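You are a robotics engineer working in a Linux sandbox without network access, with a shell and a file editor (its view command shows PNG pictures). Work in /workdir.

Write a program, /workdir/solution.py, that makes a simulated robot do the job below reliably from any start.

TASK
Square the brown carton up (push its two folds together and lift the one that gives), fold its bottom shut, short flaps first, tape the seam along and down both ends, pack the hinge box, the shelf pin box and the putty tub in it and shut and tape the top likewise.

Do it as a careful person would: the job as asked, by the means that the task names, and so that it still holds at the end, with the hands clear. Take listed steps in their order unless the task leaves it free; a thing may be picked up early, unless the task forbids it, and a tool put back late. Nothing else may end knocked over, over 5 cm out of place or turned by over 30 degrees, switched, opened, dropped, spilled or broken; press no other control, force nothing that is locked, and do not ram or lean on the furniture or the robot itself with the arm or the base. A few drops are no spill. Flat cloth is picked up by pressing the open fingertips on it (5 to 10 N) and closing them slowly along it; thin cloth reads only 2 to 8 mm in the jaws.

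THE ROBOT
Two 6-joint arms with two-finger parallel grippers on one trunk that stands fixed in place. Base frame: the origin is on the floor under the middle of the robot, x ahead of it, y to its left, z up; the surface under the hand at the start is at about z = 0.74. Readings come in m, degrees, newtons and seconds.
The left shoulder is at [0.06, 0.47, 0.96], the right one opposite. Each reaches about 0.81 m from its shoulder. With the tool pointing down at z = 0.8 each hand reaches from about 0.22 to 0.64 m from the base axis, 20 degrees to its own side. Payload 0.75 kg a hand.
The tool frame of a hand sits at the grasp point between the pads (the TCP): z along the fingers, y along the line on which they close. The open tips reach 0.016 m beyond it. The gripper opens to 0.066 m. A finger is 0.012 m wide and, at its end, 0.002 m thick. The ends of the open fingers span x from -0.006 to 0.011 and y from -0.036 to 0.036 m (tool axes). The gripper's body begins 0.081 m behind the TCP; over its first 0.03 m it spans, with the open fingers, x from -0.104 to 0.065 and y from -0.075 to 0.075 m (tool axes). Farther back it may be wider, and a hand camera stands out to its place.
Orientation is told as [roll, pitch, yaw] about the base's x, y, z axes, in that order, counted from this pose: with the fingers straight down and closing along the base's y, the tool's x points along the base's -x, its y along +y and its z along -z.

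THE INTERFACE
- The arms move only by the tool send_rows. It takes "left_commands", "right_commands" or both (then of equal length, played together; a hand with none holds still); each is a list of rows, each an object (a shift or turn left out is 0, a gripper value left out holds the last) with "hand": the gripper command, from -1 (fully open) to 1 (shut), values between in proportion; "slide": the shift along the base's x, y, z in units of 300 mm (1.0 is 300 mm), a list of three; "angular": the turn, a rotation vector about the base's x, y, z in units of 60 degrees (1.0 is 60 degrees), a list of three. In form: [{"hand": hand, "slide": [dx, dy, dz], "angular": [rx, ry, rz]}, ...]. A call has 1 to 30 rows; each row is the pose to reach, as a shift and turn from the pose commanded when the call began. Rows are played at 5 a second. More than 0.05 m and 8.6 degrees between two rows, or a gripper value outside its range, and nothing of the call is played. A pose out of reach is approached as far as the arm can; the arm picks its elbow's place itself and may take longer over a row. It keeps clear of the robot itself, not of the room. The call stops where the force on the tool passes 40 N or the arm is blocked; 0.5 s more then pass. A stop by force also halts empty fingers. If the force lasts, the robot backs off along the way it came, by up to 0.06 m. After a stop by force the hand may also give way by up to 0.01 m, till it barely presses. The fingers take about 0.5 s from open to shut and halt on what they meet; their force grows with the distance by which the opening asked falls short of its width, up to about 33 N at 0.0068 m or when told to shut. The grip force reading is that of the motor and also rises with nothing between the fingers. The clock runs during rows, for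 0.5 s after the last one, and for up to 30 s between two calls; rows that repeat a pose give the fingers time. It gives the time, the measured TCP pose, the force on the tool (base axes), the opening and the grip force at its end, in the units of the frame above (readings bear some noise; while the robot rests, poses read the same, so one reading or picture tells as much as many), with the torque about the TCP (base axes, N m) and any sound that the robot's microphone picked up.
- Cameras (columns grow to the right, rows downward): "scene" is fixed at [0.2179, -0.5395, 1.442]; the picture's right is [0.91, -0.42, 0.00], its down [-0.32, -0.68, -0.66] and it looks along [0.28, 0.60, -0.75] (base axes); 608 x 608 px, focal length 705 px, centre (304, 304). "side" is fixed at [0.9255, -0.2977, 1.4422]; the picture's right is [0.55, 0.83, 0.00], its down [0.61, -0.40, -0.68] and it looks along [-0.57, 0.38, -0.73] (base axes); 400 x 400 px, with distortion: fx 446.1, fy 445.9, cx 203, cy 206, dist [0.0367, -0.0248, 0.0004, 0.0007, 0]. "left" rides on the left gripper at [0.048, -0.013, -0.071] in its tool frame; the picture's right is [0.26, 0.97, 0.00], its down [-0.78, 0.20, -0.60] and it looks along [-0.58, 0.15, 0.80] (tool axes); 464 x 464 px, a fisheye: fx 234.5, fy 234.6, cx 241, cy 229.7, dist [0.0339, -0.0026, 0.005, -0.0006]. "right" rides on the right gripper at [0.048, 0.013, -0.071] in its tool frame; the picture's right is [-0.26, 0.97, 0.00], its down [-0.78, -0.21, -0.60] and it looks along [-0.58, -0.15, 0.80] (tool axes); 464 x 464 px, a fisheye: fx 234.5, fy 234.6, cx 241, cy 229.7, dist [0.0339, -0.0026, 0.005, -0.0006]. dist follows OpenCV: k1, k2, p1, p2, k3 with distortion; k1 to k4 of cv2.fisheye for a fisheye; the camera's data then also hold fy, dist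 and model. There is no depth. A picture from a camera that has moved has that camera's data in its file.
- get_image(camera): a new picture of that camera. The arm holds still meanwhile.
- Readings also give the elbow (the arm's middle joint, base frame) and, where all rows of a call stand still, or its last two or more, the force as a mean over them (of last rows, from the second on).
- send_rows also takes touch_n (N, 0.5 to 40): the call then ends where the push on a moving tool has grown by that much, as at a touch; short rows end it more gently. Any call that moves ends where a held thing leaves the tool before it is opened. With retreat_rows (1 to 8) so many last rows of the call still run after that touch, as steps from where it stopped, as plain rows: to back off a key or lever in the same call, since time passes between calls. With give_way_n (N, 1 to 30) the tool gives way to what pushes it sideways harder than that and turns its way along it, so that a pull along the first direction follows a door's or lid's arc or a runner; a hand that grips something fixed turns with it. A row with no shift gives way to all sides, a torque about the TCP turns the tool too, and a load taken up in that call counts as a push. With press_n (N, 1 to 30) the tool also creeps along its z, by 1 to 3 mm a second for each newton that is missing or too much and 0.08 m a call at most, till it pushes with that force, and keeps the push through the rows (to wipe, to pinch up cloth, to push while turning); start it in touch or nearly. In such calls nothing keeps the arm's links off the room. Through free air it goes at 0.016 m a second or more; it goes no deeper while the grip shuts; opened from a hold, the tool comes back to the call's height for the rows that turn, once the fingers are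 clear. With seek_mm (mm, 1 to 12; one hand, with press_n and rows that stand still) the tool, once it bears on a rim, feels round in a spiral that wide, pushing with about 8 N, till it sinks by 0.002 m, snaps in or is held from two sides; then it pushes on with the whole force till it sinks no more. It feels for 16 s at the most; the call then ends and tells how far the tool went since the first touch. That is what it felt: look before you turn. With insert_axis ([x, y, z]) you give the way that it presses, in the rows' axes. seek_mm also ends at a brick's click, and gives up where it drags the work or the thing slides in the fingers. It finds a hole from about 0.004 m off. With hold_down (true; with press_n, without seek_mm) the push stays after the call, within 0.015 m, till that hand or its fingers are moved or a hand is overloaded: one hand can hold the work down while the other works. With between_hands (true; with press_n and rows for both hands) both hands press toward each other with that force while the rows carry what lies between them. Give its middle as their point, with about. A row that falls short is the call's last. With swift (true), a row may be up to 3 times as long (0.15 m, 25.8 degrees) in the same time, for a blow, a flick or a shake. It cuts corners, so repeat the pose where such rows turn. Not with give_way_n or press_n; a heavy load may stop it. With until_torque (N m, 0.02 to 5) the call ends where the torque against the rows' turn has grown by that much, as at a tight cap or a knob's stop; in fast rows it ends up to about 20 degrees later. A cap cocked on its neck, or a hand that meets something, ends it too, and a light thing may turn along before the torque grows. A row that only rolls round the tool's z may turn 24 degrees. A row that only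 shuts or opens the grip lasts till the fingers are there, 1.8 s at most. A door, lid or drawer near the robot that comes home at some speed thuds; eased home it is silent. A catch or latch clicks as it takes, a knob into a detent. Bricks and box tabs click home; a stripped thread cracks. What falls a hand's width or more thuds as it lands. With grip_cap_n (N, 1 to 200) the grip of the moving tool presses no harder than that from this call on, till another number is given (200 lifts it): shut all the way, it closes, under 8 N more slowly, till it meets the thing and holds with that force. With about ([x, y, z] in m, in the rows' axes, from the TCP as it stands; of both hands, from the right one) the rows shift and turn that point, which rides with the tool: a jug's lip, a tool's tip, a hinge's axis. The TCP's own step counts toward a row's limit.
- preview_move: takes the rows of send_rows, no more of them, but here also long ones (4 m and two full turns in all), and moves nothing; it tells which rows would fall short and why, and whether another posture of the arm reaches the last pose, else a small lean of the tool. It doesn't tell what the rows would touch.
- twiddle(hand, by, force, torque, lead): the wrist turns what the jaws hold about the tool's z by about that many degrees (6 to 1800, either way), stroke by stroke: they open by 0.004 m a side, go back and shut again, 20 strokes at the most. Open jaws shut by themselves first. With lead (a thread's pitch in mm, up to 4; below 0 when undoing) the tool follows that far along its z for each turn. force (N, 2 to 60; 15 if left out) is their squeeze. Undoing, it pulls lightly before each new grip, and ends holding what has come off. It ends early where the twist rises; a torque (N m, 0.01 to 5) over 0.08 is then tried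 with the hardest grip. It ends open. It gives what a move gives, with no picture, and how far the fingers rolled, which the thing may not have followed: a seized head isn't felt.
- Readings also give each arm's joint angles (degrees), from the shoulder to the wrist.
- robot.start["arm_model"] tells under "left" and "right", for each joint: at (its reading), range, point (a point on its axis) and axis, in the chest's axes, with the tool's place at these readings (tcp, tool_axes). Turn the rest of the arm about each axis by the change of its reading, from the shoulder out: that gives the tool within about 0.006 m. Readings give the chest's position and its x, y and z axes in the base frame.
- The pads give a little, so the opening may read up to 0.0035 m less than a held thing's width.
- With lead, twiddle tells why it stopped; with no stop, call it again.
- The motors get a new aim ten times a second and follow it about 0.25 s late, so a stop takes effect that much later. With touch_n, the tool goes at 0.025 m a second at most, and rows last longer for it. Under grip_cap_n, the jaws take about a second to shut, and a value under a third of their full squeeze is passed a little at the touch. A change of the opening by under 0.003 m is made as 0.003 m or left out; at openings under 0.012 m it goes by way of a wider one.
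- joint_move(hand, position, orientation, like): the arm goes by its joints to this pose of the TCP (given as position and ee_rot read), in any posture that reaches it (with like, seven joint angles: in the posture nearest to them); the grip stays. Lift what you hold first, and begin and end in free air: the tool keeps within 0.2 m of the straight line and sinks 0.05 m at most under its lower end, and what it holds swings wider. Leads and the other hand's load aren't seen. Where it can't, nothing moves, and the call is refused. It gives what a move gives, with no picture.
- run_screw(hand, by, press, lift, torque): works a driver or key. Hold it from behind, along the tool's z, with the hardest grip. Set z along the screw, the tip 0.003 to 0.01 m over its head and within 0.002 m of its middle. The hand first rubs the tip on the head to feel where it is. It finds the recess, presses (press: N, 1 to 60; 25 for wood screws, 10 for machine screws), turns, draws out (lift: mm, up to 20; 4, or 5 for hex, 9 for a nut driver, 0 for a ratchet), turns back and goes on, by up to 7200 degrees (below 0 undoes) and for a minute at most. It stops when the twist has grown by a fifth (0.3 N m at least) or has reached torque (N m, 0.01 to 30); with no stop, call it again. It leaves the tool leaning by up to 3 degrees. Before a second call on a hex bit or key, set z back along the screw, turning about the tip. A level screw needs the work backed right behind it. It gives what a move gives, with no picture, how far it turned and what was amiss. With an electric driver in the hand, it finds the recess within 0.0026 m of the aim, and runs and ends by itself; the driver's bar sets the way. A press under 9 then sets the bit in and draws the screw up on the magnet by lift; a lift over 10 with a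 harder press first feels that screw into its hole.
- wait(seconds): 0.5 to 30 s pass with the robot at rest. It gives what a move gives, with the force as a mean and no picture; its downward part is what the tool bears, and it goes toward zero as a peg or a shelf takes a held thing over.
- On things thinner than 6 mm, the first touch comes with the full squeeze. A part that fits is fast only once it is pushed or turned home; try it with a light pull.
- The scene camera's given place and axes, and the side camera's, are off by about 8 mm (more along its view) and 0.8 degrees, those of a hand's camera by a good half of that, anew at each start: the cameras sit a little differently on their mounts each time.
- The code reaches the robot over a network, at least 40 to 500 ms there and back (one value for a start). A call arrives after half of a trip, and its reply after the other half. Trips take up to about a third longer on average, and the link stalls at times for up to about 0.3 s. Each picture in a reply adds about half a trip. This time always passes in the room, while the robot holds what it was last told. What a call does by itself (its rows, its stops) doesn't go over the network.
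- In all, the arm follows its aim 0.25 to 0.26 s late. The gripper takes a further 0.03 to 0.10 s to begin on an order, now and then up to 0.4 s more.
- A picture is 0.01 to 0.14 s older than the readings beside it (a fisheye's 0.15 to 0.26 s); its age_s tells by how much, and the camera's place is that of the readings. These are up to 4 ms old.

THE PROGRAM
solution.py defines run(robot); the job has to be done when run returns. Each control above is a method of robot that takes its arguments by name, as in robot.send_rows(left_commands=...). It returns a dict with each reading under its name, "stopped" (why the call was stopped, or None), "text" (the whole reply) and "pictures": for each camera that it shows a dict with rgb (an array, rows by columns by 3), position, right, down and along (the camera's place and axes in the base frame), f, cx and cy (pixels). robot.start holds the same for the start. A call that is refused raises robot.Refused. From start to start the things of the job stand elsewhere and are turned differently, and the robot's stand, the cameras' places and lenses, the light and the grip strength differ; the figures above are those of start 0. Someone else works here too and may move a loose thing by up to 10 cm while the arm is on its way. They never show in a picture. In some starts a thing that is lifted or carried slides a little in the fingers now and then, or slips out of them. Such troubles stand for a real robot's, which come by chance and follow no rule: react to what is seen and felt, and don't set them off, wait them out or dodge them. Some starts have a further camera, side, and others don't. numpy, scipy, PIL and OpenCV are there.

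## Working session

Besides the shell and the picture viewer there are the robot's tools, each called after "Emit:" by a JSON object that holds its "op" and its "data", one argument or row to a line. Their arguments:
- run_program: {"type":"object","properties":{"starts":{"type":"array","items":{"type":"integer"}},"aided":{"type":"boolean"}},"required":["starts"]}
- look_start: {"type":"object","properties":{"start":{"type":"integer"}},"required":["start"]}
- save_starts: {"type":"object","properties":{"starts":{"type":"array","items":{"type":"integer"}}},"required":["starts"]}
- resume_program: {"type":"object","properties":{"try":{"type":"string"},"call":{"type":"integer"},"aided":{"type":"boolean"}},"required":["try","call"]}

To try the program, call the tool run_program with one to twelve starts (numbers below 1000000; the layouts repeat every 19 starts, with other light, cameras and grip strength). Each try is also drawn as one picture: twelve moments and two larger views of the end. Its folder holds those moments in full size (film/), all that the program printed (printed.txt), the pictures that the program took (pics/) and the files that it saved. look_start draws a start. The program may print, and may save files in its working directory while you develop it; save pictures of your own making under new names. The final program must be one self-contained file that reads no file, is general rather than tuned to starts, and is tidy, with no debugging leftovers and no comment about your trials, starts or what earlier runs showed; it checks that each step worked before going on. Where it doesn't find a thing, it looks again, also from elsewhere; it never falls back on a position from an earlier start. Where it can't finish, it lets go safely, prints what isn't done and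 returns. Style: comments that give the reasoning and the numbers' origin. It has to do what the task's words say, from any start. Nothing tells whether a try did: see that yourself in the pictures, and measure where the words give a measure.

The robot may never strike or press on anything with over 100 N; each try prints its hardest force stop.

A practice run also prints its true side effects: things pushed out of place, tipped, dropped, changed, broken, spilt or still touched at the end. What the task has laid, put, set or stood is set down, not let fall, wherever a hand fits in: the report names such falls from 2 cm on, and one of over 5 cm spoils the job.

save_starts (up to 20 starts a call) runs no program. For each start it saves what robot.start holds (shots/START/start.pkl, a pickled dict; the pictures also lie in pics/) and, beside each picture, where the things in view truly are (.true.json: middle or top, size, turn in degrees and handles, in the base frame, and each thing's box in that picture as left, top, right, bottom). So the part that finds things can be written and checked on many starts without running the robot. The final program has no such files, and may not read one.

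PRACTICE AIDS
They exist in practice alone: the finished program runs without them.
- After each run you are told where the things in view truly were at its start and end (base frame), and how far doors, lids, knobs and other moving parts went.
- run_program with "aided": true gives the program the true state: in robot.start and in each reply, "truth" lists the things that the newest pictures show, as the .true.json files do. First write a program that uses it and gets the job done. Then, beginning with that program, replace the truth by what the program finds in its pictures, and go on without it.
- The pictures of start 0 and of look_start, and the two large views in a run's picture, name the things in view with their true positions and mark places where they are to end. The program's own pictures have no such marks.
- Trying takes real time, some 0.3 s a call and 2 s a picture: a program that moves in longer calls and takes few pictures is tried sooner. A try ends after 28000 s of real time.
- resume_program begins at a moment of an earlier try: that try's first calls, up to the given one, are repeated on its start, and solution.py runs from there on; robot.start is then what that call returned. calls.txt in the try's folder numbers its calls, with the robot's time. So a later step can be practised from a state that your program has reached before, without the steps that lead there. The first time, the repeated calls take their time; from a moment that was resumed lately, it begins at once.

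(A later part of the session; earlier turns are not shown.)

```bash
cd /workdir && wc src/*.py && cat src/a_geom.py src/b_vision.py src/c_seen.py
```

```text
  108   528  3570 src/a_geom.py
  178  1232  8919 src/b_vision.py
  217  1174  9822 src/c_motion.py
  283  1927 13755 src/c_seen.py
  299  2139 15612 src/d_task.py
   78   530  3986 src/e_shut.py
  264  1712 12670 src/f_tape.py
  107   534  4615 src/g_pack.py
 1534  9776 72949 total
import math
from collections import namedtuple
from contextlib import contextmanager, suppress
from itertools import product

import cv2
import numpy as np
from scipy.optimize import least_squares, minimize
from scipy.spatial.transform import Rotation, Slerp

# ---------------------------------------------------------------- geometry
HANDS = ("left", "right")
SIDE = {"left": 1, "right": -1}          # sign of y on each arm's own side
X, Y, Z = np.eye(3)
DOWN = np.diag([-1.0, 1.0, -1.0])        # tool axes at roll = pitch = yaw = 0
TABLE = 0.74
TIP = 0.016                              # the fingertips reach this far beyond the TCP


def vec(*a):
    return np.array(a, float)


def unit(v):
    return np.asarray(v, float) / np.linalg.norm(v, axis=-1, keepdims=True)


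def sin(deg):
    return math.sin(math.radians(deg))


def cos(deg):
    return math.cos(math.radians(deg))


def atan2(y, x):
    return math.degrees(math.atan2(y, x))


def acos(c):
    return math.degrees(math.acos(max(-1.0, min(1.0, c))))


def wrap(deg, period=360):
    return (deg + period / 2) % period - period / 2


def turn(rotvec):
    """Rotation matrix of a rotation vector in degrees, as in turn(30 * Z)."""
    return cv2.Rodrigues(np.radians(np.asarray(rotvec, float)))[0]


def turn_of(R):
    return Rotation.from_matrix(R).as_rotvec(degrees=True)


# ---------------------------------------------------------------- arm kinematics
# Link lengths and ranges are those of robot.start["arm_model"]; the left arm mirrors the right.
SHOULDER = vec(0.06, -0.47, 0.96)
UPPER_ARM, FOREARM, WRIST_TO_TCP, ELBOW_KINK = 0.3059, 0.300, 0.1997, 11.31
JOINT_MIN = vec(-175, -104, 2, -175, -105, -175)
JOINT_MAX = vec(175, 70, 178, 175, 126, 175)


def mirror(hand, p, R):
    M = np.diag([1.0, -SIDE[hand], 1.0])
    return M @ p, M @ R @ M


def forward(hand, q):
    """TCP position and tool axes at six joint angles."""
    plane = turn(q[0] * Z)
    upper = plane @ turn((q[1] + ELBOW_KINK - 90) * Y)
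    fore = plane @ turn((q[1] + q[2] - 90) * Y)
    G = fore @ turn(q[3] * X) @ turn(q[4] * Y) @ turn(q[5] * X)
    p = SHOULDER + UPPER_ARM * upper[:, 0] + FOREARM * fore[:, 0] + WRIST_TO_TCP * G[:, 0]
    return mirror(hand, p, np.stack([-G[:, 2], G[:, 1], G[:, 0]], 1))


def inverse(hand, p, R, near):
    """Joint angles (elbow up) for a TCP pose; of the two wrist postures the one closer to near."""
    p, R = mirror(hand, p, R)
    d = p - WRIST_TO_TCP * R[:, 2] - SHOULDER
    span = min(np.linalg.norm(d), UPPER_ARM + FOREARM - 0.003)      # never quite stretched
    rise = atan2(d[2], math.hypot(d[0], d[1]))
    upper = rise + acos((UPPER_ARM**2 + span**2 - FOREARM**2) / (2 * UPPER_ARM * span))
    fore = rise - acos((FOREARM**2 + span**2 - UPPER_ARM**2) / (2 * FOREARM * span))
    arm = [atan2(d[1], d[0]), 90 - upper - ELBOW_KINK, upper + ELBOW_KINK - fore]
    F = turn(arm[0] * Z) @ turn(-fore * Y)
    z = F.T @ R[:, 2]
    roll, bend = atan2(z[1], -z[2]), acos(z[0])
    y = (F @ turn(roll * X) @ turn(bend * Y)).T @ R[:, 1]
    spin = atan2(y[2], y[1])
    both = vec(*arm, roll, bend, spin), vec(*arm, wrap(roll + 180), -bend, wrap(spin + 180))
    return min(both, key=lambda q: np.abs(q - near).sum())


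def jacobian(hand, q):
    """Shift (m) and turn (radians) of the TCP per degree of each joint, 6 x 6."""
    p, R = forward(hand, q)
    columns = []
    for step in 0.01 * np.eye(6):
        p1, R1 = forward(hand, q + step)
        W = R1 @ R.T
        columns.append(np.r_[p1 - p, W[2, 1], W[0, 2], W[1, 0]] / 0.01)
    return np.stack(columns, 1)


# ---------------------------------------------------------------- pictures
class View:
    """One picture of a hand's fisheye camera, with the joint readings it was taken at."""

    def __init__(self, hand, data, joints, error, cast=None):
        self.hand, self.joints = hand, joints
        self.focal, self.centre = vec(data["f"], data["fy"]), vec(data["cx"], data["cy"]) - 0.5
        self.lens = np.r_[np.asarray(data["dist"], float)[::-1], 1.0]
        u, _, vt = np.linalg.svd(np.stack([data["right"], data["down"], data["along"]], 1))
        p, R = forward(hand, joints)
        self.mount = R.T @ (np.asarray(data["position"]) - p), R.T @ u @ vt
        self.place(error)
        rgb = np.asarray(data["rgb"], np.float32)
        self.cast = self.table_tint(rgb) if cast is None else cast
        # The lit table, a picture's upper quartile, now reads 1, 1, 1 in any light and camera.
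        self.rgb = rgb / np.float32(self.cast * np.percentile(rgb[..., 1], 75))

    def place(self, error):
        """error: six joint offsets, then the mount's turn (degrees) and shift (mm)."""
        p, R = forward(self.hand, self.joints + error[:6])
        self.p = p + R @ (self.mount[0] + error[9:] / 1000)
        self.R = R @ turn(error[6:9]) @ self.mount[1]

    def table_tint(self, rgb):
        """The camera's colour cast, from the grey table."""
        spots = np.stack(np.meshgrid(np.arange(0.21, 0.62, 0.01), np.arange(-0.5, 0.5, 0.01), [TABLE]), -1)
        uv = self.pixel(spots.reshape(-1, 3))
        seen = sample(rgb, uv[self.inside(uv)])
        seen = seen[seen.max(1) > 0.4 * np.percentile(rgb.max(2), 90)]
        seen = seen[np.ptp(seen, axis=1) < 0.22 * seen.max(1)]
        return np.median(seen / seen[:, 1:2], 0) if len(seen) > 30 else np.ones(3)

    def pixel(self, points):
        c = (points - self.p) @ self.R
        r = np.hypot(c[..., 0], c[..., 1]) + 1e-12
        angle = np.minimum(np.arctan2(r, c[..., 2]), 1.9)
        return c[..., :2] * (angle * np.polyval(self.lens, angle**2) / r)[..., None] * self.focal + self.centre

    def ray(self, uv):
        xy = (uv - self.centre) / self.focal
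        r = np.linalg.norm(xy, axis=-1, keepdims=True) + 1e-12
        angle = r
        for _ in range(10):
            angle = r / np.polyval(self.lens, angle**2)
        return np.concatenate([xy * np.sin(angle) / r, np.cos(angle)], -1) @ self.R.T

    def inside(self, uv, margin=3):
        """Within the 464 px picture and the lens's circle of light."""
        lit = np.linalg.norm((uv - self.centre) / self.focal, axis=-1) < 1.1
        return lit & (uv > margin).all(-1) & (uv < 463 - margin).all(-1)


def sample(image, uv):
    """The image's values at pixel places of any shape."""
    flat = uv.reshape(-1, 2).astype(np.float32)
    rows = np.resize(flat, (len(flat) // 1000 + 1, 1000, 2))       # cv2 limits a map's width
    out = cv2.remap(image, rows, None, cv2.INTER_LINEAR)
    return out.reshape(-1, *image.shape[2:])[:len(flat)].reshape(*uv.shape[:-1], *image.shape[2:])


def warmth(rgb):
    """About 0 on the table, 0.3 on card, over 0.45 on tape; shade changes it little."""
    return (rgb[..., 0] - rgb[..., 2]) / (rgb[..., 0] + rgb[..., 2] + 0.1)


# ---------------------------------------------------------------- the flat carton
LONG, SHORT, BOARD = 0.22, 0.15, 0.0035      # walls between their creases; the card's thickness
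HALF_HEIGHT, FLAP = 0.051, 0.076             # long walls; the short ones are a card's thickness lower
FLAT_HALF = (LONG + SHORT) / 2


def flat_outline():
    """Points and outward normals on the flat carton's upper rim, about its middle (folds at -y, +y)."""
    slot = SHORT - FLAT_HALF
    rim = []
    for y in np.linspace(-0.175, 0.175, 30):
        if abs(y - slot) > 0.01:
            rim += [(s * (HALF_HEIGHT + FLAP - BOARD * (y < slot)), y, s, 0) for s in (1, -1)]
    for x in np.linspace(-0.115, 0.115, 24):
        if abs(abs(x) - HALF_HEIGHT) > 0.007:
            rim += [(x, s * (FLAT_HALF - 0.003 * (abs(x) > HALF_HEIGHT)), 0, s) for s in (1, -1)]
    rim = np.array(rim)
    # The upper layer gapes by 2 degrees from the right fold to the slot and lies level from there.
    z = TABLE + 2 * BOARD + sin(2) * np.minimum(rim[:, 1] + FLAT_HALF, SHORT)
    return np.c_[rim[:, :2], z], np.c_[rim[:, 2:], 0 * z]


def rough_flat(views):
    """x, y, yaw of the biggest brown patch on the table, or None if it isn't the carton's size."""
    step = 0.004
    grid = np.stack(np.meshgrid(np.arange(0.17, 0.64, step), np.arange(-0.4, 0.4, step), [TABLE + 0.01]), -1)[:, :, 0]
    votes = 0
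    for view in views:
        uv = view.pixel(grid)
        rgb = sample(view.rgb, uv)
        brown = (warmth(rgb) > 0.11) & (warmth(rgb) < 0.42)
        votes = votes + view.inside(uv) * (rgb.max(-1) > 0.55) * (2.0 * brown - 1)
    mask = cv2.morphologyEx(np.uint8(cv2.blur(votes, (5, 5)) > 0), cv2.MORPH_OPEN,
                            cv2.getStructuringElement(cv2.MORPH_ELLIPSE, (35, 35)))
    patches = cv2.findContours(mask, cv2.RETR_EXTERNAL, cv2.CHAIN_APPROX_NONE)[0]
    if not patches:
        return None
    middle, size, yaw = cv2.minAreaRect(max(patches, key=cv2.contourArea))
    if abs(max(size) * step - 2 * FLAT_HALF) > 0.05 or abs(min(size) * step - 2 * (HALF_HEIGHT + FLAP)) > 0.05:
        return None
    return np.r_[grid[0, 0, :2] + step * vec(*middle), wrap(yaw + 90 * (size[0] > size[1]), 180)]


def outline_marks(view, points, normals, reach):
    """Where, within reach px across each rim point, brown gives way to table: (kept, pixel, normal)."""
    uv = view.pixel(points)
    along = unit(view.pixel(points + 0.001 * np.cross(Z, normals)) - uv)
    out = along[:, ::-1] * (1, -1)
    out *= np.sign(np.sum(out * (view.pixel(points + 0.001 * normals) - uv), 1))[:, None]
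    steps = np.arange(-reach - 8, reach + 8.1, 0.5)
    line = uv[:, None] + steps[:, None] * out[:, None]
    rgb = sample(view.rgb, line)
    kernel = np.r_[np.arange(1, 7), 0, -np.arange(6, 0, -1)] / 21
    drop = cv2.filter2D(np.clip(warmth(rgb) / 0.3, 0, 1), -1, kernel[None])
    best = 16 + np.argmax(drop[:, 16:-16] - 0.2 * np.abs(steps[16:-16]) / reach, 1)
    rows = np.arange(len(uv))
    # Something black beyond the edge is a finger or an arm in front of the carton.
    kept = (drop[rows, best] > 0.3) & (rgb[rows, best + 14].max(1) > 0.55) & view.inside(line[rows, best], 6)
    return kept, line[rows, best][kept], out[kept]


def fingertip_marks(views):
    """Both open fingertips of one hand: (points in the tool frame, the pixels that show them)."""
    view = views[0]
    view.place(np.zeros(12))
    p, R = forward(view.hand, view.joints)
    # Only the fingers are black in every picture.
    black = np.max([cv2.blur(v.rgb.max(2), (3, 3)) for v in views], 0) < 0.55
    black = np.argwhere(black)[:, ::-1]
    points, found = FINGERTIPS * (1, SIDE[view.hand], 1), []
    for point in points:
        uv = view.pixel(p + R @ point)
        close = black[np.linalg.norm(black - uv, axis=1) < 45]
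        ahead = close @ unit(uv - view.pixel(p + R @ (point - 0.02 * Z)))
        found.append(close[ahead > ahead.max() - 12].mean(0) if len(close) else uv)
    return points, np.array(found)


# Middle of the last 12 px of each open finger's outline in the left hand's tool frame.
FINGERTIPS = np.array([(0.0054, -0.0358, 0.012), (0.0053, 0.0327, 0.010)])
# Expected sizes of the joints' offsets (the tool is "2 to 6 degrees" off) and of the mount's errors.
ERROR_SPREAD = vec(1.5, 1.5, 1.5, 2.5, 2.5, 2.5, 0.4, 0.4, 0.4, 3, 3, 3)


def calibrate(views, flat):
    """Both arms' errors and the flat carton's x, y, yaw, such that its rim fits in all pictures."""
    points, normals = flat_outline()
    by_hand = [[view for view in views if view.hand == hand] for hand in HANDS]
    fingers = [(own[0], *fingertip_marks(own)) for own in by_hand]

    def placed(x):
        errors = {"left": x[3:15], "right": x[15:]}
        for view in views:
            view.place(errors[view.hand])
        R = turn(x[2] * Z)
        return errors, points @ R.T + vec(x[0], x[1], 0) / 1000, normals @ R.T

    def misfit(x):
        errors, rim, _ = placed(x)
        across = [np.sum((view.pixel(rim[kept]) - uv) * out, 1) for view, (kept, uv, out) in zip(views, marks)]
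        for view, tips, uv in fingers:
            p, R = forward(view.hand, view.joints + errors[view.hand][:6])
            across += [(view.pixel(p + tips @ R.T) - uv).ravel() / 4] * 24     # trusted to about 1 px
        return np.concatenate(across + [x[3:] / np.tile(ERROR_SPREAD, 2)] * 4)

    x = np.r_[flat * (1000, 1000, 1), np.zeros(24)]
    for reach in (28, 16, 8, 4, 3):
        _, rim, outward = placed(x)
        marks = [outline_marks(view, rim, outward, reach) for view in views]
        x = least_squares(misfit, x, loss="soft_l1", f_scale=reach / 4, max_nfev=8).x
    return placed(x)[0], x[:3] / (1000, 1000, 1)


# ---------------------------------------------------------------- fitting shapes to pictures
def quad(a, b, c, d):
    """A face as 24 points, since its edges are curved in a fisheye."""
    return np.concatenate([np.linspace(p, q, 6, endpoint=False) for p, q in ((a, b), (b, c), (c, d), (d, a))])


def block(low, high):
    ring = np.array([(0, 0, 0), (0, 1, 0), (0, 1, 1), (0, 0, 1)])
    return [quad(*(low + np.roll(ring + side * X, k, 1) * np.subtract(high, low))) for k in range(3) for side in (0, 1)]


def disc(centre, radius):
    return np.array([centre + radius * vec(cos(a), sin(a), 0) for a in range(0, 360, 15)])


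class Sight:
    """Pictures in which each pixel speaks for a thing's colour (1), against it (-1) or is too dark to tell."""

    def __init__(self, views, colour):
        self.views, self.votes = views, []
        for view in views:
            rgb = cv2.blur(view.rgb, (3, 3))
            vote = np.clip(colour(rgb), -1, 1)
            self.votes.append(np.float32(vote * np.clip(rgb.max(2) / np.where(vote > 0, 0.1, 0.3) - 0.7, 0, 1)))

    def masks(self, faces):
        """Faces are polygons in the base frame, or a function that gives those which a view can see."""
        for view in self.views:
            mask = np.zeros(view.rgb.shape[:2], np.uint8)
            for polygon in np.int32(view.pixel(faces(view) if callable(faces) else faces) * 16):
                cv2.fillPoly(mask, [polygon], 1, shift=4)
            yield mask

    def score(self, faces):
        return sum(cv2.mean(vote, mask)[0] * cv2.countNonZero(mask) for vote, mask in zip(self.votes, self.masks(faces)))

    def contrast(self, faces, width=3):
        """1 if the colour fills so many px within the whole outline and none outside it; 0 by chance."""
        inner, outer, ring = [], [], np.ones((2 * width + 1, 2 * width + 1), np.uint8)
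        for vote, mask in zip(self.votes, self.masks(faces)):
            inner += list(vote[mask > cv2.erode(mask, ring)])
            outer += list(vote[mask < cv2.dilate(mask, ring)])
        return sum(s * np.sum(band) / (np.abs(band).sum() + 20) for s, band in ((0.5, inner), (-0.5, outer)))

    def fit(self, faces_at, guesses, steps):
        """From the best of the guesses, climb to the values whose faces cover the most of the colour."""
        x = np.array(max(guesses, key=lambda guess: self.score(faces_at(guess))), float)
        for scale in (1, -0.4, 0.15):
            simplex = x + scale * np.vstack([0 * x, np.diag(steps)])
            x = minimize(lambda x: -self.score(faces_at(x)), x, method="Nelder-Mead",
                         options={"initial_simplex": simplex, "maxfev": 6 * len(x)**2}).x
        return x

    def offset(self, faces):
        """How far across the table the thing is from where these faces are."""
        shifts = product(np.linspace(-0.06, 0.06, 5), repeat=2)
        return np.linalg.norm(self.fit(lambda shift: faces + (*shift, 0), shifts, (0.01, 0.01)))

    def spots(self, z, size, count=4):
        """Places at this height above the table round which the colour is densest."""
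        step = 0.005
        grid = np.stack(np.meshgrid(np.arange(0.17, 0.66, step), np.arange(-0.62, 0.62, step), [z]), -1)[:, :, 0]
        votes = sum(view.inside(view.pixel(grid)) * sample(vote, view.pixel(grid)).clip(0)
                    for view, vote in zip(self.views, self.votes))
        dense, found = cv2.GaussianBlur(votes, (0, 0), size / step / 3), []
        for _ in range(count):
            found.append(grid[np.unravel_index(dense.argmax(), dense.shape)])
            dense[np.linalg.norm(grid - found[-1], axis=2) < size / 2] = -1
        return found


# ---------------------------------------------------------------- the carton
END = LONG / 2 + BOARD       # a short wall's outer face
FLAT = 2                     # degrees between the walls of the flat carton


class Carton(namedtuple("Carton", "x y yaw lying short long lower wall", defaults=[90])):
    """The middle of its walls, its heading, whether it lies on a long wall, and by how many degrees the upper
    (if it lies, the far) short and long flaps and the lower ones are folded in."""

    def at(self, place):
        return Carton(*place, *self[3:])

    @property
    def R(self):
        """Its axes: x across the seam, y along it, z out of the upper opening."""
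        return turn(self.yaw * Z) @ turn(90 * self.lying * Y)

    @property
    def middle(self):
        height = SHORT / 2 + BOARD if self.lying else HALF_HEIGHT + max(FLAP * cos(self.lower), BOARD / 2)
        return vec(self.x, self.y, TABLE + height)

    @property
    def rim(self):
        """The origin of its axes, midway between the upper long flaps' creases."""
        return self.middle + HALF_HEIGHT * self.R[:, 2]

    def pose(self, p, R, push=(0, 0, 0)):
        return Pose(self.rim + self.R @ p, self.R @ R, self.R @ push)

    def faces(self, flaps=None):
        """Walls and flaps; flaps gives the four upper ones each its own angle."""
        across = vec(-SHORT * sin(self.wall) - 2 * BOARD, SHORT * cos(self.wall), 0)
        a, b = vec(SHORT / 2 + BOARD, -END, 0), vec(SHORT / 2 + BOARD, END, 0)
        ring, corners = (a, b, b + across, a + across, a), []
        for p, q, angle in zip(ring, ring[1:], flaps or 2 * (self.long, self.short)):
            along = unit(q - p)
            inward, half = vec(-along[1], along[0], 0), (HALF_HEIGHT - BOARD * (np.linalg.norm(q - p) < LONG)) * Z
            # The corners are notched by the card's thickness, and each flap is 6 mm narrower than its wall.
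            p, q = p + 0.002 * along + 0.0005 * inward, q - 0.002 * along + 0.0005 * inward
            corners.append((p - half, q - half, q + half, p + half))
            p, q = p + 0.004 * along, q - 0.004 * along
            for s, fold in (1, angle), (-1, self.lower):
                edge = s * half + FLAP * (sin(fold) * inward + s * cos(fold) * Z)
                corners.append((p + s * half, q + s * half, q + edge, p + edge))
        return self.middle + quad(*np.swapaxes(corners, 0, 1)).swapaxes(0, 1) @ self.R.T


def card(rgb):
    return (warmth(rgb) - 0.12) / 0.07


def fit_carton(views, guesses):
    """The carton in whichever of the guessed states fits the pictures best, and how well."""
    sight, fits = Sight(views, card), []
    for guess in guesses:
        for yaw in guess.yaw + vec(0, -25, 25):
            places = [(guess.x + x, guess.y + y, yaw) for x in (0, -0.06, 0.06) for y in (0, -0.06, 0.06)]
            fits.append(guess.at(sight.fit(lambda x: guess.at(x).faces(), places, (0.02, 0.02, 8))))
    best = max(fits, key=lambda fit: sight.score(fit.faces()))
    flaps = 2 * [best.long, best.short]
    if best.lying and not best.long:
        *place, wall = sight.fit(lambda x: best.at(x[:3])._replace(wall=x[3]).faces(),
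                                 [(*best[:3], best.wall)], (0.01, 0.01, 3, 10))
        best = best.at(place)._replace(wall=wall)
    elif not best.lying:
        for i in (0, 2, 1, 3):
            # A flap that is hidden keeps its guess: 20 px have to speak for each 5 degrees of change.
            flaps[i] = max(range(0, 91, 5), key=lambda angle: sight.score(best.faces(flaps[:i] + [angle] + flaps[i + 1:]))
                           - 4 * abs(angle - flaps[i]))
        place = sight.fit(lambda x: best.at(x).faces(flaps), [best[:3]], (0.005, 0.005, 2))
        best = best.at(place)._replace(long=min(flaps[::2]), short=min(flaps[1::2]))
    return best, sight.contrast(best.faces(flaps))


def bare_spots(views, carton):
    """Of spots 2 cm apart up the right end, along the seam and down the left end, those without tape.
    Tape is warmer by 0.13 or more than the card 5 cm to either side."""
    legs = [[vec(0, s * END, z) for z in (-0.01, -0.03, -0.048)] for s in (-1, 1)]
    spots = legs[0][::-1] + [vec(0, y, BOARD / 2) for y in np.linspace(-0.1, 0.1, 11)] + legs[1]
    across = np.outer((-0.008, 0, 0.008, -0.05, -0.042, 0.042, 0.05), X)
    bare = []
    for number, spot in enumerate(spots):
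        view = views[int(spot[1] < 0)]
        seen = warmth(sample(cv2.blur(view.rgb, (3, 3)), view.pixel(carton.rim + (spot + across) @ carton.R.T)))
        if np.median(seen[:3]) - np.median(seen[3:]) < 0.06:
            bare.append(number)
    return bare


# ---------------------------------------------------------------- the tape gun
ROLLER, ROLL, ROLL_RADIUS = vec(0.2346, -0.033, 0), vec(0.129, 0.027, 0), 0.055
GUN_RED = np.array(block(vec(-0.06, -0.0105, -0.014), vec(0.062, 0.0105, 0.014))
                   + [disc(ROLL + 0.026 * Z, 0.038)]) - ROLLER
TAPE_RUN = np.r_[disc(ROLL - ROLLER, ROLL_RADIUS), disc(0 * Z, 0.0125)][::2]
GUN_TAPE = np.array([(a - 0.024 * Z, a + 0.024 * Z, b + 0.024 * Z, b - 0.024 * Z) for a, b in zip(TAPE_RUN, TAPE_RUN[1:])])
HOLD = vec(0.043, 0, -0.022)


def red(rgb):
    r, g, b = np.moveaxis(rgb, 2, 0)
    return (np.minimum(r - g, r - 2 * g + b) / (r + 0.1) - 0.13) / 0.08


def amber(rgb):
    r, _, b = np.moveaxis(rgb, 2, 0)
    return ((r - b) / (r + b + 0.02) - 0.38) / 0.08


def gun_faces(gun, faces):
    return gun.p + faces @ gun.R.T


class Gun(namedtuple("Gun", "x y yaw rolls")):
    """The gun on the table: the middle of its roll of tape, its heading, and how many
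    quarter turns about its handle it is from lying ready for use."""

    @property
    def R(self):
        return turn(self.yaw * Z) @ turn(-(0, 22, 0, 7)[self.rolls] * Y) @ turn(-90 * self.rolls * X)

    @property
    def p(self):
        return vec(self.x, self.y, TABLE + (0.029, ROLL_RADIUS, 0.029, 0.06)[self.rolls]) + self.R @ (ROLLER - ROLL)

    def faces(self, view):
        """The handle and the nearer side of the hub."""
        return gun_faces(self, GUN_RED * (1, 1, np.sign((view.p - self.p) @ self.R[:, 2])))


def fit_lying_gun(views, ways_up):
    sight, fits = Sight(views, red), []
    spots = sight.spots(TABLE + 0.055, 0.07)
    for rolls in ways_up:
        # A red spot is the hub or, if the gun is on edge, the handle 0.12 m behind or before it.
        for behind, yaws in ((0.12, 180), (-0.12, 180)) if rolls % 2 else ((0, 360),):
            guesses = [(x + behind * cos(yaw), y + behind * sin(yaw), yaw - 180 * (behind <= 0))
                       for x, y, _ in spots for yaw in range(20, 20 + yaws, 8)]
            fits.append(Gun(*sight.fit(lambda x: Gun(*x, rolls).faces, guesses, (0.01, 0.01, 5)), rolls))
    gun = max(fits, key=lambda fit: sight.score(fit.faces))
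    return gun, sight.contrast(gun.faces)


def in_jaws(tips, pivot=-2, slid=0):
    """The held gun, turned about the jaws' closing axis and slid out along its handle. It mostly droops to -2."""
    R = tips.R @ DOWN @ turn(180 * Z) @ turn(pivot * Y)
    return Pose(tips.p + R @ (ROLLER - HOLD + vec(slid, 0.004, 0)), R)


def fit_held_gun(view, tips):
    """Where the roller is, from the tape that runs down to it as the other hand sees it head-on."""
    def faces(hold):
        return gun_faces(in_jaws(tips, *hold), GUN_TAPE)

    sight = Sight([view], amber)
    pivot, slid = sight.fit(faces, [(pivot, 0.004) for pivot in range(-20, 21, 4)], (3, 0.005))
    # One stroke draws the handle out by about 8 mm; what looks like more is the tape's loose end.
    return Pose(in_jaws(tips, pivot, min(slid, 0.008)).p, in_jaws(tips).R), sight.contrast(faces((pivot, slid)))


# ---------------------------------------------------------------- the goods
def blue(rgb):
    r, g, b = np.moveaxis(rgb, 2, 0)
    return (((b - np.maximum(r, g)) / (b + 0.1) - 0.15) / 0.08).clip(-0.3)


def green(rgb):
    r, g, b = np.moveaxis(rgb, 2, 0)
    return (((g - np.maximum(r, b)) / (g + 1) - 0.1) / 0.04).clip(-0.3)


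def yellow(rgb):
    r, g, b = np.moveaxis(rgb, 2, 0)
    return ((np.min([r - b, 2 * g - r - b, 3 * r - 2.5 * g], 0) / (r + 0.2) - 0.16) / 0.08).clip(-0.3)


# Berth: its place on the carton's floor, side by side with 1 cm between. Pitch: that of the hand that sets it there.
Good = namedtuple("Good", "name colour size berth pitch")
GOODS = (Good("hinge box", blue, (0.1, 0.052, 0.036), (0.019, 0.055), 16),
         Good("shelf pin box", green, (0.075, 0.045, 0.03), (0.025, -0.001), 18),
         Good("putty tub", yellow, (0.054, 0.054, 0.04), (0.028, -0.06), 19))
RETURNS_BOARD = TABLE + 0.012


def good_faces(good):
    """What has the good's colour, about the middle of its top: all of a box, the lid of the tub."""
    if good.colour is yellow:
        return np.array([disc(-depth * Z, good.size[0] / 2) for depth in (0, 0.004, 0.008)])
    return np.array(block(np.multiply(good.size, (-0.5, -0.5, -1)), np.multiply(good.size, (0.5, 0.5, 0))))


def fit_good(views, good):
    sight, fits = Sight(views, good.colour), []
    for x, y, _ in sight.spots(RETURNS_BOARD + good.size[2], good.size[0], 14):
        for ground in RETURNS_BOARD, TABLE:
            shape = good_faces(good)

            def faces_at(place):
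                return vec(*place[:2], ground + good.size[2]) + shape @ turn(place[2] * Z).T

            place = sight.fit(faces_at, [(x, y, yaw) for yaw in range(0, 180, 15)], (0.008, 0.008, 10))
            fits.append((Pose(vec(*place[:2], ground + good.size[2]), turn(place[2] * Z)), sight.contrast(faces_at(place))))
    return max(fits, key=lambda fit: fit[1])


def lies_inside(views, carton, good):
    """Its colour shows through the carton's mouth."""
    mouth = carton.rim + quad(*[(0.065 * x, 0.095 * y, FLAP) for x, y in ((1, 1), (1, -1), (-1, -1), (-1, 1))]) @ carton.R.T
    sight = Sight(views, lambda rgb: good.colour(rgb / np.maximum(rgb.max(2, keepdims=True), 0.2)))      # it is shady there
    return sum(np.sum(vote[mask > 0] > 0.5) for vote, mask in zip(sight.votes, sight.masks(mouth[None]))) > 100
```

```bash
cd /workdir && cat src/f_tape.py
```

```text
# ---------------------------------------------------------------- taking the gun up and laying it down
GUN_STANDS = vec(0.40, -0.34)
# The forearm's roll, the wrist's bend and the hand's roll. Only bent backward like this
# has the wrist the range to go from the lying gun through the whole taping stroke.
WRIST_BACK, WRIST_AHEAD = (-170, -60, 10), (0, 80, 30)


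def off_the_stop(arm, poses):
    """The first of these poses that keeps the forearm's roll 7 degrees off its stop, with the wrist bent back."""
    return next((pose for pose in poses if -168 < arm.joints_for(pose, WRIST_BACK)[3] < -45), poses[-1])


def on_handle(arm, gun):
    """Deep on the handle, next to the heavy roll, and leaning sideways no more than the wrist needs."""
    return off_the_stop(arm, [Pose(gun.p + gun.R @ (HOLD - ROLLER),
                                   gun.R @ turn(lean * X) @ turn(8 * Y) @ turn(180 * Z) @ DOWN) for lean in range(4, 18)])


def standing_up(arm, gun):
    """The gun from lying to standing on its roller. The table bears it, or it would pivot in the jaws."""
    way = []
    for k in np.linspace(0, 1, 11):
        p = vec(*(gun.p[:2] + k * (GUN_STANDS - gun.p[:2])), TABLE + 0.029 * cos(90 * k) + 0.018 * sin(90 * k))
        R = turn((gun.yaw - (120 + gun.yaw) * k**2) * Z) @ turn(90 * k * Y)
        way.append(off_the_stop(arm, [Pose(p + (rocked - R) @ ROLLER, rocked, min(1.5, 15 * k) * Z)
                                      for rocked in (R @ turn(lean * X) for lean in range(25))]))
    return way


GUN_HANGS = Pose(vec(0.44, -0.3, 0.86), turn(-120 * Z) @ turn(90 * Y), 3 * Z)      # it weighs 3 N


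def holds_gun(body):
    return 0.018 < body.right.width < 0.033      # the handle reads 22 mm by 28


def take_gun(body, gun, hold):
    """From above the handle, grip it in this way; gives where the gun lay."""
    p, R, _ = hold(body.right, gun)
    body.move(grip=opening(0.044), right=Pose(p + 0.07 * Z, R))
    close, contrast = fit_lying_gun(body.look("right"), [gun.rolls])
    if contrast < SURE or np.linalg.norm(close.p - gun.p) > 0.03:
        raise Hindered("the tape gun is no longer where it was seen")
    p, R, _ = hold(body.right, close)
    body.move(0.035, right=Pose(p + 0.045 * Z, R))
    body.settle("right")
    body.move(0.035, right=Pose(p - 0.002 * Z, R), within=0.012)
    # The tips may have met the table, and would jam on it as they shut.
    body.move(right=Pose(vec(*p[:2], body.right.pose.p[2] + 0.002), R))
    body.settle("right", within=0.0025)
    body.grip("right", SHUT)
    view, = body.look("right")
    if not holds_gun(body) or Sight([view], red).offset(close.faces(view)) > 0.016:
        raise Hindered("the jaws missed their place on the tape gun")
    return close


def sight_gun(body):
    """The gun gives in the jaws; steer by where the left hand sees it now. Gives that picture."""
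    view, = body.look("left")
    if not holds_gun(body):
        raise Hindered("the tape gun has slipped out")
    gun, contrast = fit_held_gun(view, body.right.tips)
    if contrast > 0.12:      # glints break up much of the outline
        body.right.steer(gun)
    return view


def lay_gun_down(body, place):
    """Stand it on the table and let it sink onto its side. By now it has slid out by about a centimetre."""
    body.right.steer(in_jaws(body.right.tips, slid=0.01))
    way = standing_up(body.right, place)[::-1]
    way = [GUN_HANGS, way[0]._replace(p=way[0].p + 0.03 * Z), *way]
    for _ in range(5):
        with body.attempt():
            if holds_gun(body):
                p, R, _ = body.right.pose
                on_table = p[2] < TABLE + 0.05
                first = np.argmax([np.trace(pose.R.T @ R) for pose in way[2:]]) + 2 if on_table else 0
                body.move(0.07, right=way[first:])
            return


def leave_gun(body):
    body.right.steer()
    with body.attempt("right"):
        body.grip("right", opening(0.044))
        p, R, _ = body.right.aim
        clear = p - 0.07 * R[:, 2]
        body.move(0.08, right=[Pose(clear, R), Pose(vec(*clear[:2], max(clear[2], 0.92)), turn(10 * X) @ R)])
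    body.swing_wrist("right", Pose(vec(0.38, -0.25, 1.04), leaning("right", 20, 0)), WRIST_AHEAD)


def from_above(arm, gun):
    """On the handle however the gun lies; beyond 0.53 m from the shoulder the hand has to lean outward."""
    p = gun.p + gun.R @ (HOLD[0] * X - ROLLER) - 0.016 * Z
    out = (p - SHOULDER) * (1, 1, 0)
    lean = np.interp(np.linalg.norm(out), (0.53, 0.59), (0, 14))
    return Pose(p, turn(lean * np.cross(unit(out), Z)) @ turn(gun.yaw * Z) @ DOWN)


def right_gun(body, gun):
    """Drag the gun to where there is room and, if need be, roll it over its edge to a little past its balance."""
    body.swing_wrist("right", Pose(vec(0.45, -0.32, 0.98), turn(gun.yaw * Z) @ DOWN), WRIST_AHEAD)
    p, R, _ = from_above(body.right, gun)
    body.move(right=Pose(p + 0.12 * Z, R))
    gun = take_gun(body, gun, from_above)
    # Upside down, that edge runs at 22 degrees to the handle and 5 cm beside the fingers.
    yaw, beside, angle = ((10, 0, 0), (10, 0.02, 50), (32, 0.05, 72), (10, 0.02, 50))[gun.rolls]
    places = np.linspace(gun[:3], (0.45, -0.31, yaw), 12)
    body.move(0.06, right=[from_above(body.right, Gun(*place, gun.rolls)) for place in places])
    p, R, _ = body.right.aim
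    edge, axis = vec(*p[:2], TABLE) - beside * turn(10 * Z) @ Y, turn(10 * Z) @ X
    body.move(0.03, right=[Pose(edge + turn(a * axis) @ (p - edge), turn(a * axis) @ R) for a in np.linspace(0, angle, 12)])


def fetch_gun(body, bench, fallen):
    """Grip the gun for use; gives where it lay."""
    for _ in range(9):
        gun = find_gun(body, fallen)
        with body.attempt():
            # The wrist's range allows this much.
            if gun.rolls or not (-25 < gun.yaw < 40 and 0.33 < gun.x < 0.55):
                fallen = True
                right_gun(body, gun)
            else:
                p, R, _ = on_handle(body.right, gun)
                body.swing_wrist("right", Pose(p + 0.16 * Z, turn(10 * X) @ R), WRIST_BACK)
                gun = take_gun(body, gun, on_handle)
                if not fallen and np.linalg.norm(gun.p - bench.gun.p) > 0.04:      # someone wants it there
                    bench.gun = gun
                return gun
        leave_gun(body)
    raise Unfinished("the tape gun cannot be taken up")


# ---------------------------------------------------------------- taping
FOR_TAPING = vec(WORK_X, -0.012, 44)      # turned so, the whole seam is within the right arm's reach
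WALL = END + 0.0125      # the roller's axle when it bears on a short wall


def on_seam(carton, y, z, lean=0, ahead=0, down=0, twist=0):
    """The roller's axle, z above the shut flaps, with the handle leaning ahead by so much. The jaws hold only
    0.2 N m against a sideways swing; headed 4 degrees to the left, the wall's push cancels that of the tape's pull."""
    R = turn(-lean * X) @ turn(184 * Z) @ turn(90 * Y)
    wrung = R @ turn(-twist * Z)
    return carton.pose(vec(0, y, z + BOARD / 2) + (wrung - R) @ (ROLLER - HOLD), wrung, vec(0, ahead, 3 - down))


def roll(body, carton, *stations, speed=0.03):
    """Under load the roller trails by up to 0.03 m."""
    body.move(speed, right=[on_seam(carton, *station) for station in stations], within=0.04)


def astride(carton, y, z, push=0):
    """The open left hand with a fingertip on each long flap."""
    return carton.pose(vec(0, y, z + 0.007), leaning("left", 30, -90), -push * Z)


def beside_seam(carton, z, push=0):
    """The left hand holds the carton down at its far edge, out of the gun's way."""
    return carton.pose(vec(0.06, 0.01, z + 0.009), turn(-55 * Z) @ leaning("left", 75, 0), -push * Z)


def wring(body, carton, y, z, lean):
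    """Press the roller on a short wall by rolling the hand; gives the rest of that station. Tape takes from
    4 N on; 1.05 N m make 6 N. The handle pries the jaws apart, so a weak grip has to roll farther."""
    sense = -np.sign(y)
    roll(body, carton, (y, z, lean), (y, z, lean, 5 * sense))
    for twist in range(12, 33, 4):
        roll(body, carton, (y, z, lean, 5 * sense, 0, sense * twist), speed=0.05)
        if abs(body.right.twist) > 1.05:
            break
    return lean, 5 * sense, 0, sense * twist


def tape_up_first_end(body, carton):
    roll(body, carton, (-0.145, -0.054, 2), speed=0.08)
    body.settle("right", within=0.003)
    roll(body, carton, (-WALL, 0.002, *wring(body, carton, -WALL, -0.054, 2)), speed=0.02)
    roll(body, carton, (-WALL, -0.004, 2, 3), (-0.132, -0.004, 2), (-0.132, 0.045), (-0.1, 0.045), speed=0.06)
    sight_gun(body)
    roll(body, carton, (-0.1, 0.025))
    body.settle("right", within=0.003)
    # The first stroke begins so near the edge that the roller may drop off it; the second is safe.
    for start, end in (-0.106, -0.087), (-0.093, -0.066):
        roll(body, carton, (start, 0.03), (start, 0.012), (start, 0.012, 0, 0, 7), (end, 0.012, 0, 0, 7))
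    # As it bears on the flaps, the roller's height is known better than by sight.
    p, R, _ = body.right.pose
    body.right.steer(Pose(vec(*p[:2], body.right.aim.p[2]), R))


def tape_down_last_end(body, carton):
    """Leaning by 55 degrees the roller bears on the wall; raising the handle brings the blade down and cuts."""
    roll(body, carton, (0.108, 0.012, 20), (0.108, 0.025, 20), (0.135, 0.025, 55), (0.137, -0.002, 55), speed=0.05)
    body.settle("right", within=0.003)
    lean, ahead, _, twist = wring(body, carton, WALL, -0.002, 55)
    roll(body, carton, (WALL, -0.054, lean, ahead, 0, twist), speed=0.02)
    # A little higher up, or the roll would come to rest on the carton's edge first.
    roll(body, carton, (WALL, -0.04, 32, ahead, 0, twist))
    roll(body, carton, (WALL, -0.04, 45, 0, 0, twist / 2), (0.137, -0.04, 45, 0, 0, twist / 3), speed=0.05)


def tape(body, carton):
    body.right.steer(in_jaws(body.right.tips))
    body.move(0.08, right=[GUN_HANGS, on_seam(carton, -0.19, 0.03)])
    body.move(grip=OPEN, left=astride(carton, 0, 0.07))
    body.settle("left")
    if Sight([sight_gun(body)], card).contrast(carton.faces(), 15) < 0.25:
        raise Hindered("the carton is no longer where it was seen")
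    body.move(0.04, left=[astride(carton, 0, 0.04), astride(carton, 0, 0.002, 14)])
    tape_up_first_end(body, carton)
    # The first few centimetres of tape already hold both flaps.
    body.move(left=[astride(carton, 0, 0.012), astride(carton, 0.03, 0.052)])
    body.move(grip=SHUT, left=beside_seam(carton, 0.04))
    body.move(0.04, left=beside_seam(carton, 0, 15))
    roll(body, carton, (-0.062, 0.012, 0, 0, 7), (0, 0.012, 10, 0, 7))
    roll(body, carton, (0.114, 0.012, 14, 0, 7))
    tape_down_last_end(body, carton)


def lift_off(body, carton):
    """The gun rises clear of the carton and comes back over it, slowly: the arm is near full stretch."""
    for _ in range(3):
        with body.attempt():
            p, R, _ = body.right.aim
            if holds_gun(body) and (p - carton.rim) @ carton.R[:, 1] > -0.17:
                body.move(0.025, right=Pose(vec(*p[:2], carton.rim[2] + 0.075), R, 3 * Z))
                roll(body, carton, (-0.17, 0.075), speed=0.05)
            break
    p, R, _ = body.left.aim
    body.move(0.08, left=[Pose(p, R), Pose(vec(*p[:2], max(p[2], carton.rim[2] + 0.09)), R)])


def inspect_tape(body, carton):
    """Where the tape is missing from the seam and the first 6 cm of both ends."""
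    body.move(left=carton.pose(vec(0.03, 0.2, 0.12), turn(-20 * Z) @ leaning("left", 50, 0)),
              right=carton.pose(vec(-0.04, -0.25, 0.11), turn(-15 * Z) @ leaning("right", 50, 0)))
    return bare_spots(body.look(*HANDS), carton)


def seal(body, carton, bench):
    """Tape the seam until it is seen covered and the gun is back in its place."""
    covered = fallen = False
    for _ in range(8):
        if not covered:
            carton = shift(body, fold_shut(body, carton, bench), bench, FOR_TAPING, (0.045, 0.022, 4))
        gun = fetch_gun(body, bench, fallen)
        with body.attempt():
            body.right.steer(gun)
            body.move(0.08, right=standing_up(body.right, gun))
            if not covered:
                tape(body, carton)
        lift_off(body, carton)
        lay_gun_down(body, bench.gun)
        fallen = not holds_gun(body)
        leave_gun(body)
        carton = find_carton(body, carton._replace(short=90, long=90), carton)
        covered = carton.long > 65 and not inspect_tape(body, carton)
        if covered and not fallen:
            return carton._replace(short=90, long=90)
    raise Unfinished("the tape does not cover the whole seam")
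```

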